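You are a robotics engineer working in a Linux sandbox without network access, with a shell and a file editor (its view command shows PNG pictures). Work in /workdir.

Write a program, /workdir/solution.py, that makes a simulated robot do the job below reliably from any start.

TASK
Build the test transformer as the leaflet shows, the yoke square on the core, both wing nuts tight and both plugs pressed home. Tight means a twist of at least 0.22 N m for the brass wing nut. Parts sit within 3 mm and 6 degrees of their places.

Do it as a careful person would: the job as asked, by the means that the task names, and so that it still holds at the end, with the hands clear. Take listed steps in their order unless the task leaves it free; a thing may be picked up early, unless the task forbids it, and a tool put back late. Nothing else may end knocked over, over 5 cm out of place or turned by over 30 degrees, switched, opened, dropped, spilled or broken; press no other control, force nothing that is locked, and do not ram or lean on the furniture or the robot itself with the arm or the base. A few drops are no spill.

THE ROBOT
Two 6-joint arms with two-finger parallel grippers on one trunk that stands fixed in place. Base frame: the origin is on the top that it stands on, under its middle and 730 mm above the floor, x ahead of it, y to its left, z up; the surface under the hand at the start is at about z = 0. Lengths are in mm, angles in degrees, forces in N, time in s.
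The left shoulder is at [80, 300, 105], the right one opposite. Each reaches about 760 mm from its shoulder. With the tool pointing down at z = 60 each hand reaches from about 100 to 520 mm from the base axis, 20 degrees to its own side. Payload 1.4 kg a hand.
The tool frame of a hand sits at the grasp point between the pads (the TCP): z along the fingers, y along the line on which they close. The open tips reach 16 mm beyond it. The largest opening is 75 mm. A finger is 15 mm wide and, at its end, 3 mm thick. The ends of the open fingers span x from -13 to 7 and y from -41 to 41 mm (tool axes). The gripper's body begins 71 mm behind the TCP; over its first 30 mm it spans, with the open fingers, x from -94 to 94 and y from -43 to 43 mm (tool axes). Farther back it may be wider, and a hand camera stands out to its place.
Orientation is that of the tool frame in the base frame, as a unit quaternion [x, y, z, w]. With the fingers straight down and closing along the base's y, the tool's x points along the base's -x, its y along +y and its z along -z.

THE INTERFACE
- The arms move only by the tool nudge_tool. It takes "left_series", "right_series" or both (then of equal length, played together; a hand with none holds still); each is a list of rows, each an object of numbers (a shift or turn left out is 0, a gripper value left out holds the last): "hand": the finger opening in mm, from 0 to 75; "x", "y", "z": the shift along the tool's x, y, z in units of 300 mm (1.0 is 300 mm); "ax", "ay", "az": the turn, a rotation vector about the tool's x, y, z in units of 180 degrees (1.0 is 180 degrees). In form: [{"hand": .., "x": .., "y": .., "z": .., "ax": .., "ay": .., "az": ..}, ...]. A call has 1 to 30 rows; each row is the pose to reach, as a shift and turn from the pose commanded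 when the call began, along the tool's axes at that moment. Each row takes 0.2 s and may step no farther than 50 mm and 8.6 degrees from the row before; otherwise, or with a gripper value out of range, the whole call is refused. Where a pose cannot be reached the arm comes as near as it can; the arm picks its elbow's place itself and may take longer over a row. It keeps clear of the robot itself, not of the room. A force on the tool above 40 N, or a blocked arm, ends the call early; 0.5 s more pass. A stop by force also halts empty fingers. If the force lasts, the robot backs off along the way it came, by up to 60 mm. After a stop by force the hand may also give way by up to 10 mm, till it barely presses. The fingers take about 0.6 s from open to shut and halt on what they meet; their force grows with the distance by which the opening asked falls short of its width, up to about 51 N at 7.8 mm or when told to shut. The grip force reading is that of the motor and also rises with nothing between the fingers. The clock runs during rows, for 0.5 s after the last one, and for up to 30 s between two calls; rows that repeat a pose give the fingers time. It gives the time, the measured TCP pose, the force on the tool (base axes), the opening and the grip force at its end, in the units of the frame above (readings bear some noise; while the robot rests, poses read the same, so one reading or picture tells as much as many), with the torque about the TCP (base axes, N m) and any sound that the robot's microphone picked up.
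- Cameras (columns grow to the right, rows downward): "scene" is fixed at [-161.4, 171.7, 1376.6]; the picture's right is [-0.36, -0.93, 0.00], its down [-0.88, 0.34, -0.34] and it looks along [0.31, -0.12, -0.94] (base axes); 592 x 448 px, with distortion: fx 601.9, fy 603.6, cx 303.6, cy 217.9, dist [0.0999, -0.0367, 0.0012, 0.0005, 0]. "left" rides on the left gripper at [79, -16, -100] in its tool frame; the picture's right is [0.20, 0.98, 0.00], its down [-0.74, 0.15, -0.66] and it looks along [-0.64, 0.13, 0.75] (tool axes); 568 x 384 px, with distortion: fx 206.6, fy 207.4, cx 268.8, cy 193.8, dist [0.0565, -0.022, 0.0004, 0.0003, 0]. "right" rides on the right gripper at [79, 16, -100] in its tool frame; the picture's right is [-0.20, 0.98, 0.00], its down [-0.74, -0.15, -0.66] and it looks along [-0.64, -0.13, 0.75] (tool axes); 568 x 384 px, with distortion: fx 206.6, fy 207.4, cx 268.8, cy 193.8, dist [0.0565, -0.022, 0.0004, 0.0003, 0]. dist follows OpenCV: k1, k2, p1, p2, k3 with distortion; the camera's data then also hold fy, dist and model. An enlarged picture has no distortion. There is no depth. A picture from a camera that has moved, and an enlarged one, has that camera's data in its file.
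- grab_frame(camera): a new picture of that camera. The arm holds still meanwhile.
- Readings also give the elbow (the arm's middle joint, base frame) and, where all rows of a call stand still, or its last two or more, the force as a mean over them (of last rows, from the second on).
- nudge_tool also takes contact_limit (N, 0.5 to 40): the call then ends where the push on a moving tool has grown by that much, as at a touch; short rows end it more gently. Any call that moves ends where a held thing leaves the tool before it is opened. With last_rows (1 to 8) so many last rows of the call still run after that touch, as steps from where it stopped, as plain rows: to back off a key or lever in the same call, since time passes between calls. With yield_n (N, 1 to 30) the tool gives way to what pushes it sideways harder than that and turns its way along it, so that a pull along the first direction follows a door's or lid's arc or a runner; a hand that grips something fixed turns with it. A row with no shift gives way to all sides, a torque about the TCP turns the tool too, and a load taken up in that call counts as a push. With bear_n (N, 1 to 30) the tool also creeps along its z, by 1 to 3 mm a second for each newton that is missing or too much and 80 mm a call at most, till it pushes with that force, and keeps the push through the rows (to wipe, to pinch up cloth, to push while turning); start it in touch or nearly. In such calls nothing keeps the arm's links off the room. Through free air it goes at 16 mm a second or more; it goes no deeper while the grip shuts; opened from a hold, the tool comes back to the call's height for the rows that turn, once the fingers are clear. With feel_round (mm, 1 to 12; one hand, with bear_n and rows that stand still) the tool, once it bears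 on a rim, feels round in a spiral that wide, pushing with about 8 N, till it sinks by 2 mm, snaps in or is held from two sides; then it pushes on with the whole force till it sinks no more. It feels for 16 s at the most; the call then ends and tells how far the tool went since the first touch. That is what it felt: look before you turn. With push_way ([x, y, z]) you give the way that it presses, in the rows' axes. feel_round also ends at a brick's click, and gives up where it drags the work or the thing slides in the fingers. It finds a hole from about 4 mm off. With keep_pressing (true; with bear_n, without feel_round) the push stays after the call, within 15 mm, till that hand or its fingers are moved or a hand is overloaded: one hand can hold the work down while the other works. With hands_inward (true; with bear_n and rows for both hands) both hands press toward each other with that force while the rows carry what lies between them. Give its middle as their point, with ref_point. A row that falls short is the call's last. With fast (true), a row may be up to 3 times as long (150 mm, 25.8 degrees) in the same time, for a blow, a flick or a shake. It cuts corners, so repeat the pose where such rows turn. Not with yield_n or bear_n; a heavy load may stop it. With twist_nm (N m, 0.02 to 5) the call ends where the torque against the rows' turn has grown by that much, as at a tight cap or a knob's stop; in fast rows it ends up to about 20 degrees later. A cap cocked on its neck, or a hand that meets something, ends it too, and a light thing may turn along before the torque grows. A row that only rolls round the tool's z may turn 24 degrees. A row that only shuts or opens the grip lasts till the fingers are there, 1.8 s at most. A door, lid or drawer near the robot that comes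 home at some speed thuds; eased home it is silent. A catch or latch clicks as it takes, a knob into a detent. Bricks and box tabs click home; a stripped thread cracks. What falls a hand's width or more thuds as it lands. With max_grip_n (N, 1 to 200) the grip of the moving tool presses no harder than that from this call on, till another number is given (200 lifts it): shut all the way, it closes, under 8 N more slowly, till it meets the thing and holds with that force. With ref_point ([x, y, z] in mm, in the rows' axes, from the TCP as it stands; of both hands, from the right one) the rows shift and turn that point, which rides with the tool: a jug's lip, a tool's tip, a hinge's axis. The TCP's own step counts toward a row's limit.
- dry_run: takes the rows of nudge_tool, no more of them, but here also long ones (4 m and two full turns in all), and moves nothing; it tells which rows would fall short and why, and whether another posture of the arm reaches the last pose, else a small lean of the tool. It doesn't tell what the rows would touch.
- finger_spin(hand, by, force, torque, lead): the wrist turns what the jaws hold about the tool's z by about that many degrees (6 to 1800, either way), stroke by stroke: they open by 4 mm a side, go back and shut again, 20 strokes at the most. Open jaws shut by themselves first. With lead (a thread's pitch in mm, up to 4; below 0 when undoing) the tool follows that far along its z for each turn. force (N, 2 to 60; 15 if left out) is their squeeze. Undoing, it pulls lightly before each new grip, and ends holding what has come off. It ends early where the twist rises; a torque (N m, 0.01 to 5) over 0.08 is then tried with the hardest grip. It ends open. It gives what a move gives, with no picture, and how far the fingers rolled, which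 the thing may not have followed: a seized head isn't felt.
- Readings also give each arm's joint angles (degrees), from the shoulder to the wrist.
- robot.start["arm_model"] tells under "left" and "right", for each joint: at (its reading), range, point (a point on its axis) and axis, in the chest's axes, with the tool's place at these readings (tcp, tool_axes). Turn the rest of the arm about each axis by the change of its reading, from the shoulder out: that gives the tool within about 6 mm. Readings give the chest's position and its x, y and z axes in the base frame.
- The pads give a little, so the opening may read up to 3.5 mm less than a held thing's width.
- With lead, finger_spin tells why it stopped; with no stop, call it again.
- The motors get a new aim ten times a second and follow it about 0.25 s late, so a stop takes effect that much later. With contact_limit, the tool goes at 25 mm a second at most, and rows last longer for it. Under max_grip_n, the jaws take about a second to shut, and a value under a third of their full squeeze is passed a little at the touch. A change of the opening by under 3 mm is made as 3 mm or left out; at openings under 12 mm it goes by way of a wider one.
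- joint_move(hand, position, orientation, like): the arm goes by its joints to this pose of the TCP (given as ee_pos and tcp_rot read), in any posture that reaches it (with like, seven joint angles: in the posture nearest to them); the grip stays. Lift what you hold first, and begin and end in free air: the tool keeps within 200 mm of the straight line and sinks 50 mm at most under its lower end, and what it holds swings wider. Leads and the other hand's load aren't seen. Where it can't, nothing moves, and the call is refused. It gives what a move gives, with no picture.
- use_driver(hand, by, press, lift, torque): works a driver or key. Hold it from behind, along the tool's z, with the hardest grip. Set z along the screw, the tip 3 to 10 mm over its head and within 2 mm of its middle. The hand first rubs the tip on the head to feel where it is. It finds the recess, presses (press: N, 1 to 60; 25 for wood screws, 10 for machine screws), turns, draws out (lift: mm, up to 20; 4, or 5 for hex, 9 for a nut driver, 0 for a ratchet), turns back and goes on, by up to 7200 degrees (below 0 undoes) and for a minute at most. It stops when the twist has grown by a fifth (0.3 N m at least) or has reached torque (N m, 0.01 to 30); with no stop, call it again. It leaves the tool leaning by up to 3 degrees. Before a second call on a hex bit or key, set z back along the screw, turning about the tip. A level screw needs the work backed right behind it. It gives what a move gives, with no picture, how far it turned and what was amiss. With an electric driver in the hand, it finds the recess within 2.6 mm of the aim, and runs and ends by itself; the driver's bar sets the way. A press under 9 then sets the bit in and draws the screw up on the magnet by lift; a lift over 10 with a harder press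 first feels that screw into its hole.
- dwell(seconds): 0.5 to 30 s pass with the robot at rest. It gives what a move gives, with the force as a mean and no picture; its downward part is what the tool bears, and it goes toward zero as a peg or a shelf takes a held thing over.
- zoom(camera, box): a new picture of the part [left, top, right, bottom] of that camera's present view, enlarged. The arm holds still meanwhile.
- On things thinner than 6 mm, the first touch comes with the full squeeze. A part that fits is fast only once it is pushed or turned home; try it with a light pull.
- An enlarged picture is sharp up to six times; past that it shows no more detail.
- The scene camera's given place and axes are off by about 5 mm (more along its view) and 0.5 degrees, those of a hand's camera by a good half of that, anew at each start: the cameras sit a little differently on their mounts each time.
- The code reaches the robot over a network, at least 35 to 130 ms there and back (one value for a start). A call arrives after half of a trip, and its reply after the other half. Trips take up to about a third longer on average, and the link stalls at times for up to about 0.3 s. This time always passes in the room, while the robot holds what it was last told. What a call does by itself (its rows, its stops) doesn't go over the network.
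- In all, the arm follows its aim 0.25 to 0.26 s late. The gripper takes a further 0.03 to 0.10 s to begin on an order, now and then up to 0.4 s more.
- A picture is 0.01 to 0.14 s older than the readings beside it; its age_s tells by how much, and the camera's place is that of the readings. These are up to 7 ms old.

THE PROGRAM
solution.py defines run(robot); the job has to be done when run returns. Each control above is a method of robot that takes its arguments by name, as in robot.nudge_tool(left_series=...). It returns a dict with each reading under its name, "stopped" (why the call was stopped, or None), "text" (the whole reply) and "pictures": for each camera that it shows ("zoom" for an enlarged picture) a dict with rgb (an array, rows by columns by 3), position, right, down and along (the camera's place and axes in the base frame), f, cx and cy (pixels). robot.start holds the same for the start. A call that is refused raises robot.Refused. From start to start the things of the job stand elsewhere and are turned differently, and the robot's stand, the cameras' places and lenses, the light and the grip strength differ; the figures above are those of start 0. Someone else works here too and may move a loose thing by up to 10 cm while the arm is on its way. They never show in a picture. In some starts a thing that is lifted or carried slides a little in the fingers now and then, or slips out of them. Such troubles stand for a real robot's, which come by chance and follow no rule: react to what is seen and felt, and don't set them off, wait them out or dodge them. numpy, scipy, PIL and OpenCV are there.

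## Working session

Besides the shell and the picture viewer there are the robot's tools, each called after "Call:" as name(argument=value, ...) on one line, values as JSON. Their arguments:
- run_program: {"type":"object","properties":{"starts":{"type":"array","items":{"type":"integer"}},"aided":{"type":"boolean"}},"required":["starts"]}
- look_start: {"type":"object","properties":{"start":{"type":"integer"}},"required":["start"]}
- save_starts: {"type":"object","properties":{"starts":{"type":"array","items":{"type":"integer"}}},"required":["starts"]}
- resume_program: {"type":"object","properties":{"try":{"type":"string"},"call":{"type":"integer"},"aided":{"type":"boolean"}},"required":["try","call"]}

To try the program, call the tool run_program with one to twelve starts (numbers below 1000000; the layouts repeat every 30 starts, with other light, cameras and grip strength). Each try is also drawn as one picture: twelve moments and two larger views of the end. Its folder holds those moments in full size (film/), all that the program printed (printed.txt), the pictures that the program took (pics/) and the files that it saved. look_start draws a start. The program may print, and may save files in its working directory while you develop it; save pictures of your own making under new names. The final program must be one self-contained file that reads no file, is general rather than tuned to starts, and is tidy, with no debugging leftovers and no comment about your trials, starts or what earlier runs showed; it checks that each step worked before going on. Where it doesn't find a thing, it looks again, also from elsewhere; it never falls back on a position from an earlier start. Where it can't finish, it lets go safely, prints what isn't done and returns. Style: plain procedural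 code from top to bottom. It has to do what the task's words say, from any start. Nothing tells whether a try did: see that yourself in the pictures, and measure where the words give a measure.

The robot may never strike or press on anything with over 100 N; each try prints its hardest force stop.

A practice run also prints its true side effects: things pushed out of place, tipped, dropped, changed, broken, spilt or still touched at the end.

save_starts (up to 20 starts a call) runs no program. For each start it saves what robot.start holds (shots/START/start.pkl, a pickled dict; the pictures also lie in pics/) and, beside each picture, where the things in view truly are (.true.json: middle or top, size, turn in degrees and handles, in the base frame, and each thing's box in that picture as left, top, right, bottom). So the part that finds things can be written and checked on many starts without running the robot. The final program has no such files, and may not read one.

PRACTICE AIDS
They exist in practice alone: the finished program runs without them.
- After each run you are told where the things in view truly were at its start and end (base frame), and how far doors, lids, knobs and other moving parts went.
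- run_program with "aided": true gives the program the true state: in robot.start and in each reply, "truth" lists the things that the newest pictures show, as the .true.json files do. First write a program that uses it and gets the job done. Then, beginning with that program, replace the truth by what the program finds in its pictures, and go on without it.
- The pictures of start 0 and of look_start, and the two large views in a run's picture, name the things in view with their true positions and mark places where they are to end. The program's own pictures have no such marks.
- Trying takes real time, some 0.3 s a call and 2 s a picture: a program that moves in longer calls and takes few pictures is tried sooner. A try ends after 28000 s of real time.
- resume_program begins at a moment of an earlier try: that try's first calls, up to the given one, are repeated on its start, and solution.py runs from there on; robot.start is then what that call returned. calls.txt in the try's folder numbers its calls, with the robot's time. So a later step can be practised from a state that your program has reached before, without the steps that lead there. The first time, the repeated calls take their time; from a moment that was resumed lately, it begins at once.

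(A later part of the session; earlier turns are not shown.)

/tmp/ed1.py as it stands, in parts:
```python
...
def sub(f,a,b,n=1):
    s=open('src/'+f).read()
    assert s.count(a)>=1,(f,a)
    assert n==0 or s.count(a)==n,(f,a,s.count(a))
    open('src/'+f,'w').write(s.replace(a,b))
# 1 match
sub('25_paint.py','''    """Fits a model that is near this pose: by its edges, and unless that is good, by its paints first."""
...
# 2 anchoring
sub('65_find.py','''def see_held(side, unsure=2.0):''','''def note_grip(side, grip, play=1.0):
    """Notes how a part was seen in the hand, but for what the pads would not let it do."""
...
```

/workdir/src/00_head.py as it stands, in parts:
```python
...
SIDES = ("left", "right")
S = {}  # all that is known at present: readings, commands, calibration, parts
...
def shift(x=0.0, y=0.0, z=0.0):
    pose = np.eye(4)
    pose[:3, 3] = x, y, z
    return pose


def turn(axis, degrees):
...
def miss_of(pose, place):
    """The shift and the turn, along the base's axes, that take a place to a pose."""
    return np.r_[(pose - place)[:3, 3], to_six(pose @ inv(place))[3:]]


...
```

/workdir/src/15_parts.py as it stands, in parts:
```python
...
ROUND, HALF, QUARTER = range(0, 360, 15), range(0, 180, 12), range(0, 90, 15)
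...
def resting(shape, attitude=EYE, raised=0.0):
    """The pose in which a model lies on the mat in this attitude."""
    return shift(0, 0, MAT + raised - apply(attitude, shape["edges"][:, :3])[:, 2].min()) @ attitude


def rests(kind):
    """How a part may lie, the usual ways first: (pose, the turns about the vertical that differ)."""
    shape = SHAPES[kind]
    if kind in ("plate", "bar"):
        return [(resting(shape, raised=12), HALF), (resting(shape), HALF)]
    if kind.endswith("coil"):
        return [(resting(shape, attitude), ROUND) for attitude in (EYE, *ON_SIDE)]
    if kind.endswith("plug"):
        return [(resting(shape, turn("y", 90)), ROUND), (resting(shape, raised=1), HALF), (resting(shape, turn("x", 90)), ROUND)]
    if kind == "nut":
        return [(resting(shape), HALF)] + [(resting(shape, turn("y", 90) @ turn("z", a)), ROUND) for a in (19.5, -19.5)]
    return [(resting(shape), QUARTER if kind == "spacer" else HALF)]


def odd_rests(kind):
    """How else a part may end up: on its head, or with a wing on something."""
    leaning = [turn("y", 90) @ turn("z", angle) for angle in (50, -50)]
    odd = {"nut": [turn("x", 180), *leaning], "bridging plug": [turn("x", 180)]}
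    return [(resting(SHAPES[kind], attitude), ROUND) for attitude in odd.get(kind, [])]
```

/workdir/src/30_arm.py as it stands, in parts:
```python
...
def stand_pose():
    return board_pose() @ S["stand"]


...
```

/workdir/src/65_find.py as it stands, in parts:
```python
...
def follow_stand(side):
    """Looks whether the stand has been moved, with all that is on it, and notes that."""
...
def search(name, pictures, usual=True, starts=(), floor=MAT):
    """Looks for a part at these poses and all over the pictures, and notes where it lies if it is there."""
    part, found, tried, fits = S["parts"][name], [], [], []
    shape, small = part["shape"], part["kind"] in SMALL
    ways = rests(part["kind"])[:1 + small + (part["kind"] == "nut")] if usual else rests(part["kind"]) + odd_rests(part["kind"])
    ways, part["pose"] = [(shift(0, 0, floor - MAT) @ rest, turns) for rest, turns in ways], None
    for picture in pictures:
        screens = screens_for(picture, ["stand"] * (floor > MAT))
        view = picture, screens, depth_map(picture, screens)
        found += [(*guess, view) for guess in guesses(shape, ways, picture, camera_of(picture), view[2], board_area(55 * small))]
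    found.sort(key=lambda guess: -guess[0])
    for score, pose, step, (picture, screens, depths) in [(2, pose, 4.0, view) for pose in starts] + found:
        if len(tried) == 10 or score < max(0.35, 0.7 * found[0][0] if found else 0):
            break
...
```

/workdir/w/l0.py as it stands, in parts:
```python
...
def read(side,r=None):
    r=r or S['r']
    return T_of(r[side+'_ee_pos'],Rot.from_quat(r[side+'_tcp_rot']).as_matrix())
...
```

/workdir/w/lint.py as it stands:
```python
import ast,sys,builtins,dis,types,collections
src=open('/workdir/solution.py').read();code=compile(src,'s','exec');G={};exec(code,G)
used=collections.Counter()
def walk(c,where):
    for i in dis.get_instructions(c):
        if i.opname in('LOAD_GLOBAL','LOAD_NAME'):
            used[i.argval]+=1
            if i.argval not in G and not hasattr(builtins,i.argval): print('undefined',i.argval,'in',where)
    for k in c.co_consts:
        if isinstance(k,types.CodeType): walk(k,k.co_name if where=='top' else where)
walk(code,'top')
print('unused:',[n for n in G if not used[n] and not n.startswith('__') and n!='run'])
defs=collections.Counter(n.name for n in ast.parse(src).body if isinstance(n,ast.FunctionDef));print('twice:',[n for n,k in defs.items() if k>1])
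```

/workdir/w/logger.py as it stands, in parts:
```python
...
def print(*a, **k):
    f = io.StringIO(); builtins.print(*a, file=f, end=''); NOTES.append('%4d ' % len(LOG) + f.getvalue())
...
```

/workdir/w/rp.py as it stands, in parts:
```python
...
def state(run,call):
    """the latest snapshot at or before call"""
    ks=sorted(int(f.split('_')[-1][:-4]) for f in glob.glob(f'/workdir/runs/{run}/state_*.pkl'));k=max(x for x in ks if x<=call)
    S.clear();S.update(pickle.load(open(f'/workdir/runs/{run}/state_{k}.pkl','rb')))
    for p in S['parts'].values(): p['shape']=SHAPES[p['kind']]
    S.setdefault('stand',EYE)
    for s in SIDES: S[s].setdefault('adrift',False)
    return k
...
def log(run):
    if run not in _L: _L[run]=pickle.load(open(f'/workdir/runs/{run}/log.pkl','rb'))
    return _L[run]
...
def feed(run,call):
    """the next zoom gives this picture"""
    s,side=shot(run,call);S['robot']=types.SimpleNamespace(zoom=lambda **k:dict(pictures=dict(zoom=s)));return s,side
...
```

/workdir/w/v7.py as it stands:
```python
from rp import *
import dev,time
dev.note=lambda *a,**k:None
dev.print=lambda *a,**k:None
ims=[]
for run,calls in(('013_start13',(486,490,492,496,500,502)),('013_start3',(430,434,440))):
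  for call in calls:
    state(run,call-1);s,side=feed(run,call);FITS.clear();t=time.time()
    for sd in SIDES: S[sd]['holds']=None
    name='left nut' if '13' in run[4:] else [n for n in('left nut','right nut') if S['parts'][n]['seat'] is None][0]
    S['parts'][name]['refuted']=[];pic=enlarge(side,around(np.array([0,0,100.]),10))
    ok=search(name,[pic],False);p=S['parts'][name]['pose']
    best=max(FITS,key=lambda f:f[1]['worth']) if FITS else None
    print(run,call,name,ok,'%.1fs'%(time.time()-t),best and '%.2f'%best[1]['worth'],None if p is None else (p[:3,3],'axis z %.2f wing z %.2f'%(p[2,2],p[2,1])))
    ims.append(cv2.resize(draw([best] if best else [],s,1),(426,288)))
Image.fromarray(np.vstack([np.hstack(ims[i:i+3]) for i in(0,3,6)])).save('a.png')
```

View /workdir/w/a.png

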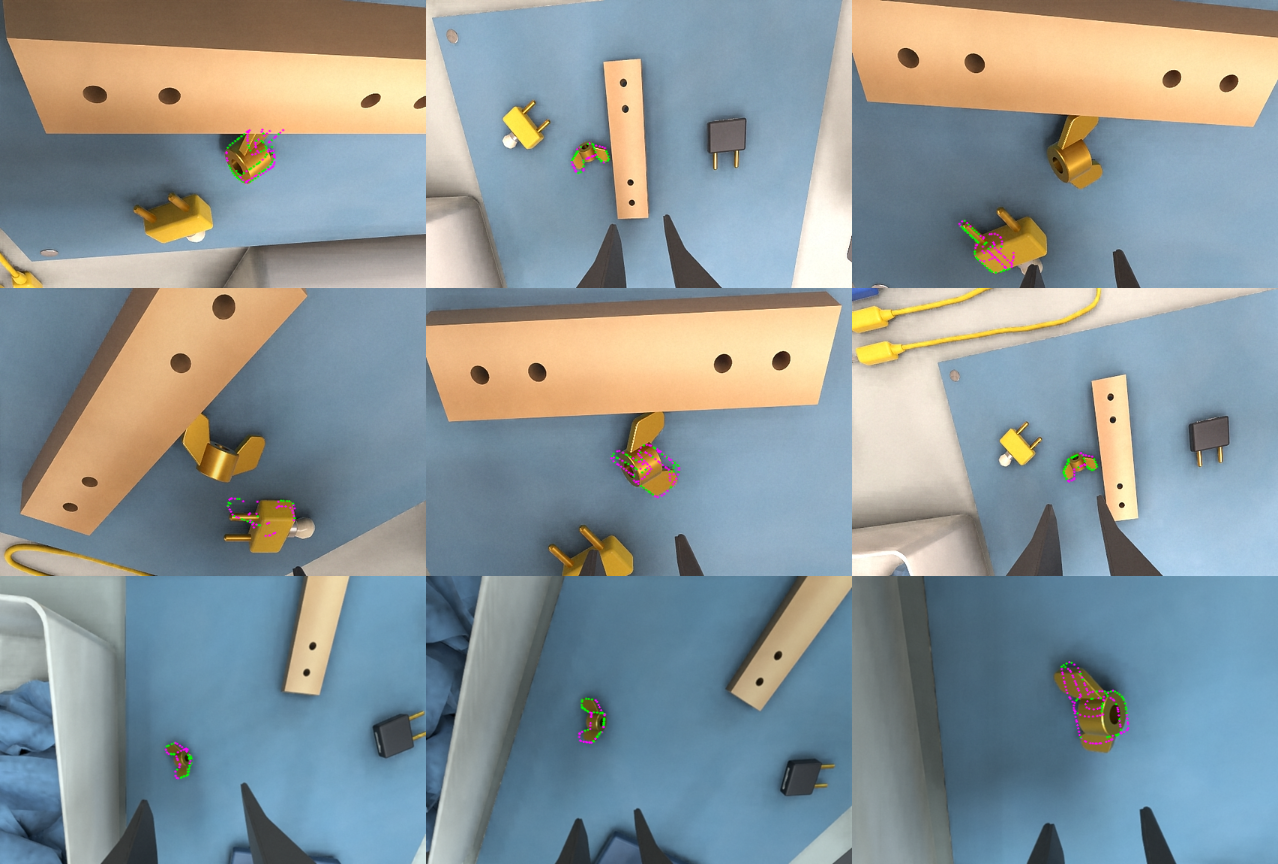

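```bash
cd /workdir && cat > /tmp/ed21.py <<'E'
exec(open('/tmp/ed1.py').read().split('# 1 match')[0])
s=open('src/15_parts.py').read();a=s.index('def odd_rests');open('src/15_parts.py','w').write(s[:a].rstrip()+'\n\n\n')
sub('15_parts.py','''        return [(resting(shape, turn("y", 90)), ROUND), (resting(shape, raised=1), HALF), (resting(shape, turn("x", 90)), ROUND)]
    if kind == "nut":
        return [(resting(shape), HALF)] + [(resting(shape, turn("y", 90) @ turn("z", a)), ROUND) for a in (19.5, -19.5)]
''','''        odd = [(resting(shape, turn("x", 90)), ROUND)] + [(resting(shape, turn("x", 180)), HALF)] * (kind == "bridging plug")
        return [(resting(shape, turn("y", 90)), ROUND), (resting(shape, raised=1), HALF), *odd]
    if kind == "nut":  # upright, on the hub and one wing, or on the hub's rim and both wings
        lying = [turn("y", 90) @ turn("z", 19.5), turn("y", 90) @ turn("z", -19.5), turn("y", 124)]
        return [(resting(shape), HALF)] + [(resting(shape, attitude), ROUND) for attitude in lying]
''')
sub('65_find.py','''    ways = rests(part["kind"])[:1 + small + (part["kind"] == "nut")] if usual else rests(part["kind"]) + odd_rests(part["kind"])
''','''    ways = rests(part["kind"])[:1 + small + (part["kind"] == "nut") if usual else None]
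''')
E
python3 /tmp/ed21.py && tail -c 300 src/15_parts.py | cat -A | tail -4 && cd w && python3 v7.py
```

```text
        return [(resting(shape), HALF)] + [(resting(shape, attitude), ROUND) for attitude in lying]$
    return [(resting(shape), QUARTER if kind == "spacer" else HALF)]$
$
$
013_start13 486 left nut True 2.6s 0.92 (array([ 362.96, -334.83,   22.64]), 'axis z -0.57 wing z -0.01')
013_start13 490 left nut True 2.6s 0.90 (array([ 357.01, -335.13,   22.09]), 'axis z -0.53 wing z 0.07')
013_start13 492 left nut True 2.3s 0.96 (array([ 361.68, -334.85,   21.72]), 'axis z -0.55 wing z -0.01')
013_start13 496 left nut True 2.4s 0.91 (array([ 361.88, -338.53,   21.14]), 'axis z -0.55 wing z -0.02')
013_start13 500 left nut True 2.0s 1.07 (array([ 360.02, -334.33,   22.29]), 'axis z -0.55 wing z -0.00')
013_start13 502 left nut True 1.7s 0.94 (array([ 356.97, -334.26,   21.91]), 'axis z -0.54 wing z 0.00')
013_start3 430 left nut True 2.7s 0.91 (array([ 411.75, -248.  ,   22.2 ]), 'axis z -0.58 wing z -0.02')
013_start3 434 left nut True 2.4s 0.87 (array([ 411.43, -247.07,   21.44]), 'axis z -0.55 wing z -0.01')
013_start3 440 left nut True 1.6s 0.98 (array([ 411.04, -247.48,   20.91]), 'axis z -0.52 wing z -0.01')
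```

```bash
cd /workdir/w && cat > v8.py <<'E'
from rp import *
import dev,time
dev.note=lambda *a,**k:print('   ',a[0],*a[1:]) if a[0].startswith('FOLLOW') else None
dev.park=dev.go_and_see=lambda *a:True
for run in('013_start1','013_start9','013_start6'):
  N=open(f'/workdir/runs/{run}/notes.txt').read().split('\n');L=log(run)
  calls=[int(l[:4]) for l in N if ' stand met' in l and 'pair' not in l]
  for call in (calls[1],[c for c in calls if c>170][0]):
    for off in((0,0,0),(6,-5,3),(-25,30,-8),(50,-70,15)):
        state(run,max(call,50));s,side=feed(run,call)
        if call<50:
            for n,p in S['parts'].items():
                if n!='stand': p['seat']=None
        for sd in SIDES: S[sd]['holds']=S[sd]['holds'] if call>50 else None
        true=stand_pose();S['stand']=shift(*off[:2])@turn('z',off[2])
        for p in S['parts'].values():
            if p['seat'] is not None: p['pose']=stand_pose()@p['seat']
        t=time.time();dev.note=lambda *a:None;follow_stand(side)
        print(run,call,off,'left off by',miss_of(stand_pose(),true)[[0,1,5]],'%.0fs'%(time.time()-t))
E
python3 v8.py
```

```text
013_start1 7 (0, 0, 0) left off by [0. 0. 0.] 1s
013_start1 7 (6, -5, 3) left off by [0.44 0.54 0.07] 1s
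013_start1 7 (-25, 30, -8) left off by [0.44 0.54 0.07] 1s
013_start1 7 (50, -70, 15) left off by [0.44 0.54 0.07] 1s
013_start1 182 (0, 0, 0) left off by [0. 0. 0.] 3s
013_start1 182 (6, -5, 3) left off by [ 5.94 -5.07  3.  ] 3s
013_start1 182 (-25, 30, -8) left off by [-24.63  30.3   -8.  ] 3s
013_start1 182 (50, -70, 15) left off by [ 49.14 -70.61  15.  ] 3s
013_start9 7 (0, 0, 0) left off by [0. 0. 0.] 2s
013_start9 7 (6, -5, 3) left off by [0.54 0.7  0.07] 2s
013_start9 7 (-25, 30, -8) left off by [0.54 0.7  0.07] 3s
013_start9 7 (50, -70, 15) left off by [0.54 0.7  0.07] 3s
013_start9 182 (0, 0, 0) left off by [0. 0. 0.] 4s
013_start9 182 (6, -5, 3) left off by [ 5.96 -5.05  3.  ] 4s
013_start9 182 (-25, 30, -8) left off by [-24.73  30.22  -8.  ] 4s
013_start9 182 (50, -70, 15) left off by [ 49.38 -70.44  15.  ] 4sTraceback (most recent call last):
  File "/workdir/w/v8.py", line 10, in <module>
    state(run,max(call,50));s,side=feed(run,call)
    ~~~~~^^^^^^^^^^^^^^^^^^
  File "/workdir/w/rp.py", line 7, in state
    ks=sorted(int(f.split('_')[-1][:-4]) for f in glob.glob(f'/workdir/runs/{run}/state_*.pkl'));k=max(x for x in ks if x<=call)
                                                                                                   ~~~^^^^^^^^^^^^^^^^^^^^^^^^^^
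ValueError: max() iterable argument is empty
```

```bash
cd /workdir && cat mk.sh && cat w/full.py && wc -l src/* && ./mk.sh w/full.py && ls runs | tail -5
```

```text
#!/bin/bash
# mk.sh [experiment.py]: builds solution.py
cd /workdir
if [ -n "$1" ]; then cat src/*.py w/logger.py "$@" > solution.py; else cat src/*.py > solution.py; fi
python3 w/lint.py; wc -l solution.py
class Cap(Exception): pass
_logged=logged
def logged(robot):
    out=_logged(robot)
    def guard(f):
        def g(**k):
            if S.get('time',0)>CAP_T or len(LOG)>CAP_N: raise Cap()
            return f(**k)
        return g
    out.nudge_tool=guard(out.nudge_tool);return out
CAP_T,CAP_N=1500,850
_fit_part=fit_part
FAILED=[]
def fit_part(name,*place):
    ok=_fit_part(name,*place)
    if not ok and KINDS[name] in SMALL:
        print('GAVE UP',name);FAILED.append(name)
        for side in SIDES: free_hand(side)
        return True
    return ok
_run=run
def run(robot):
    try: _run(logged(robot))
    except Cap: print('CAPPED')
    except Exception: print(traceback.format_exc())
    finally:
        snap('end');save_log()
        builtins.print('\n'.join([l[:70] for l in NOTES if any(k in l for k in('WRONG','FELL','PUSH','thud','crack','Traceback','Not done','is built','SNAP end','GAVE','CAPPED','WEDGED','SHOVES','ASTRAY','FOLLOW'))][-10:]))
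   107 src/00_head.py
   124 src/10_shapes.py
    28 src/15_parts.py
   134 src/20_fit.py
   173 src/25_paint.py
   141 src/30_arm.py
   160 src/40_room.py
   149 src/50_move.py
    87 src/60_look.py
   295 src/65_find.py
   208 src/70_grips.py
   378 src/75_handle.py
   202 src/80_nuts.py
   111 src/90_build.py
  2297 total
unused: []
twice: ['fit_part', 'run', 'logged']
2355 solution.py
013_start4
013_start6
013_start7
013_start9
014_start0
```

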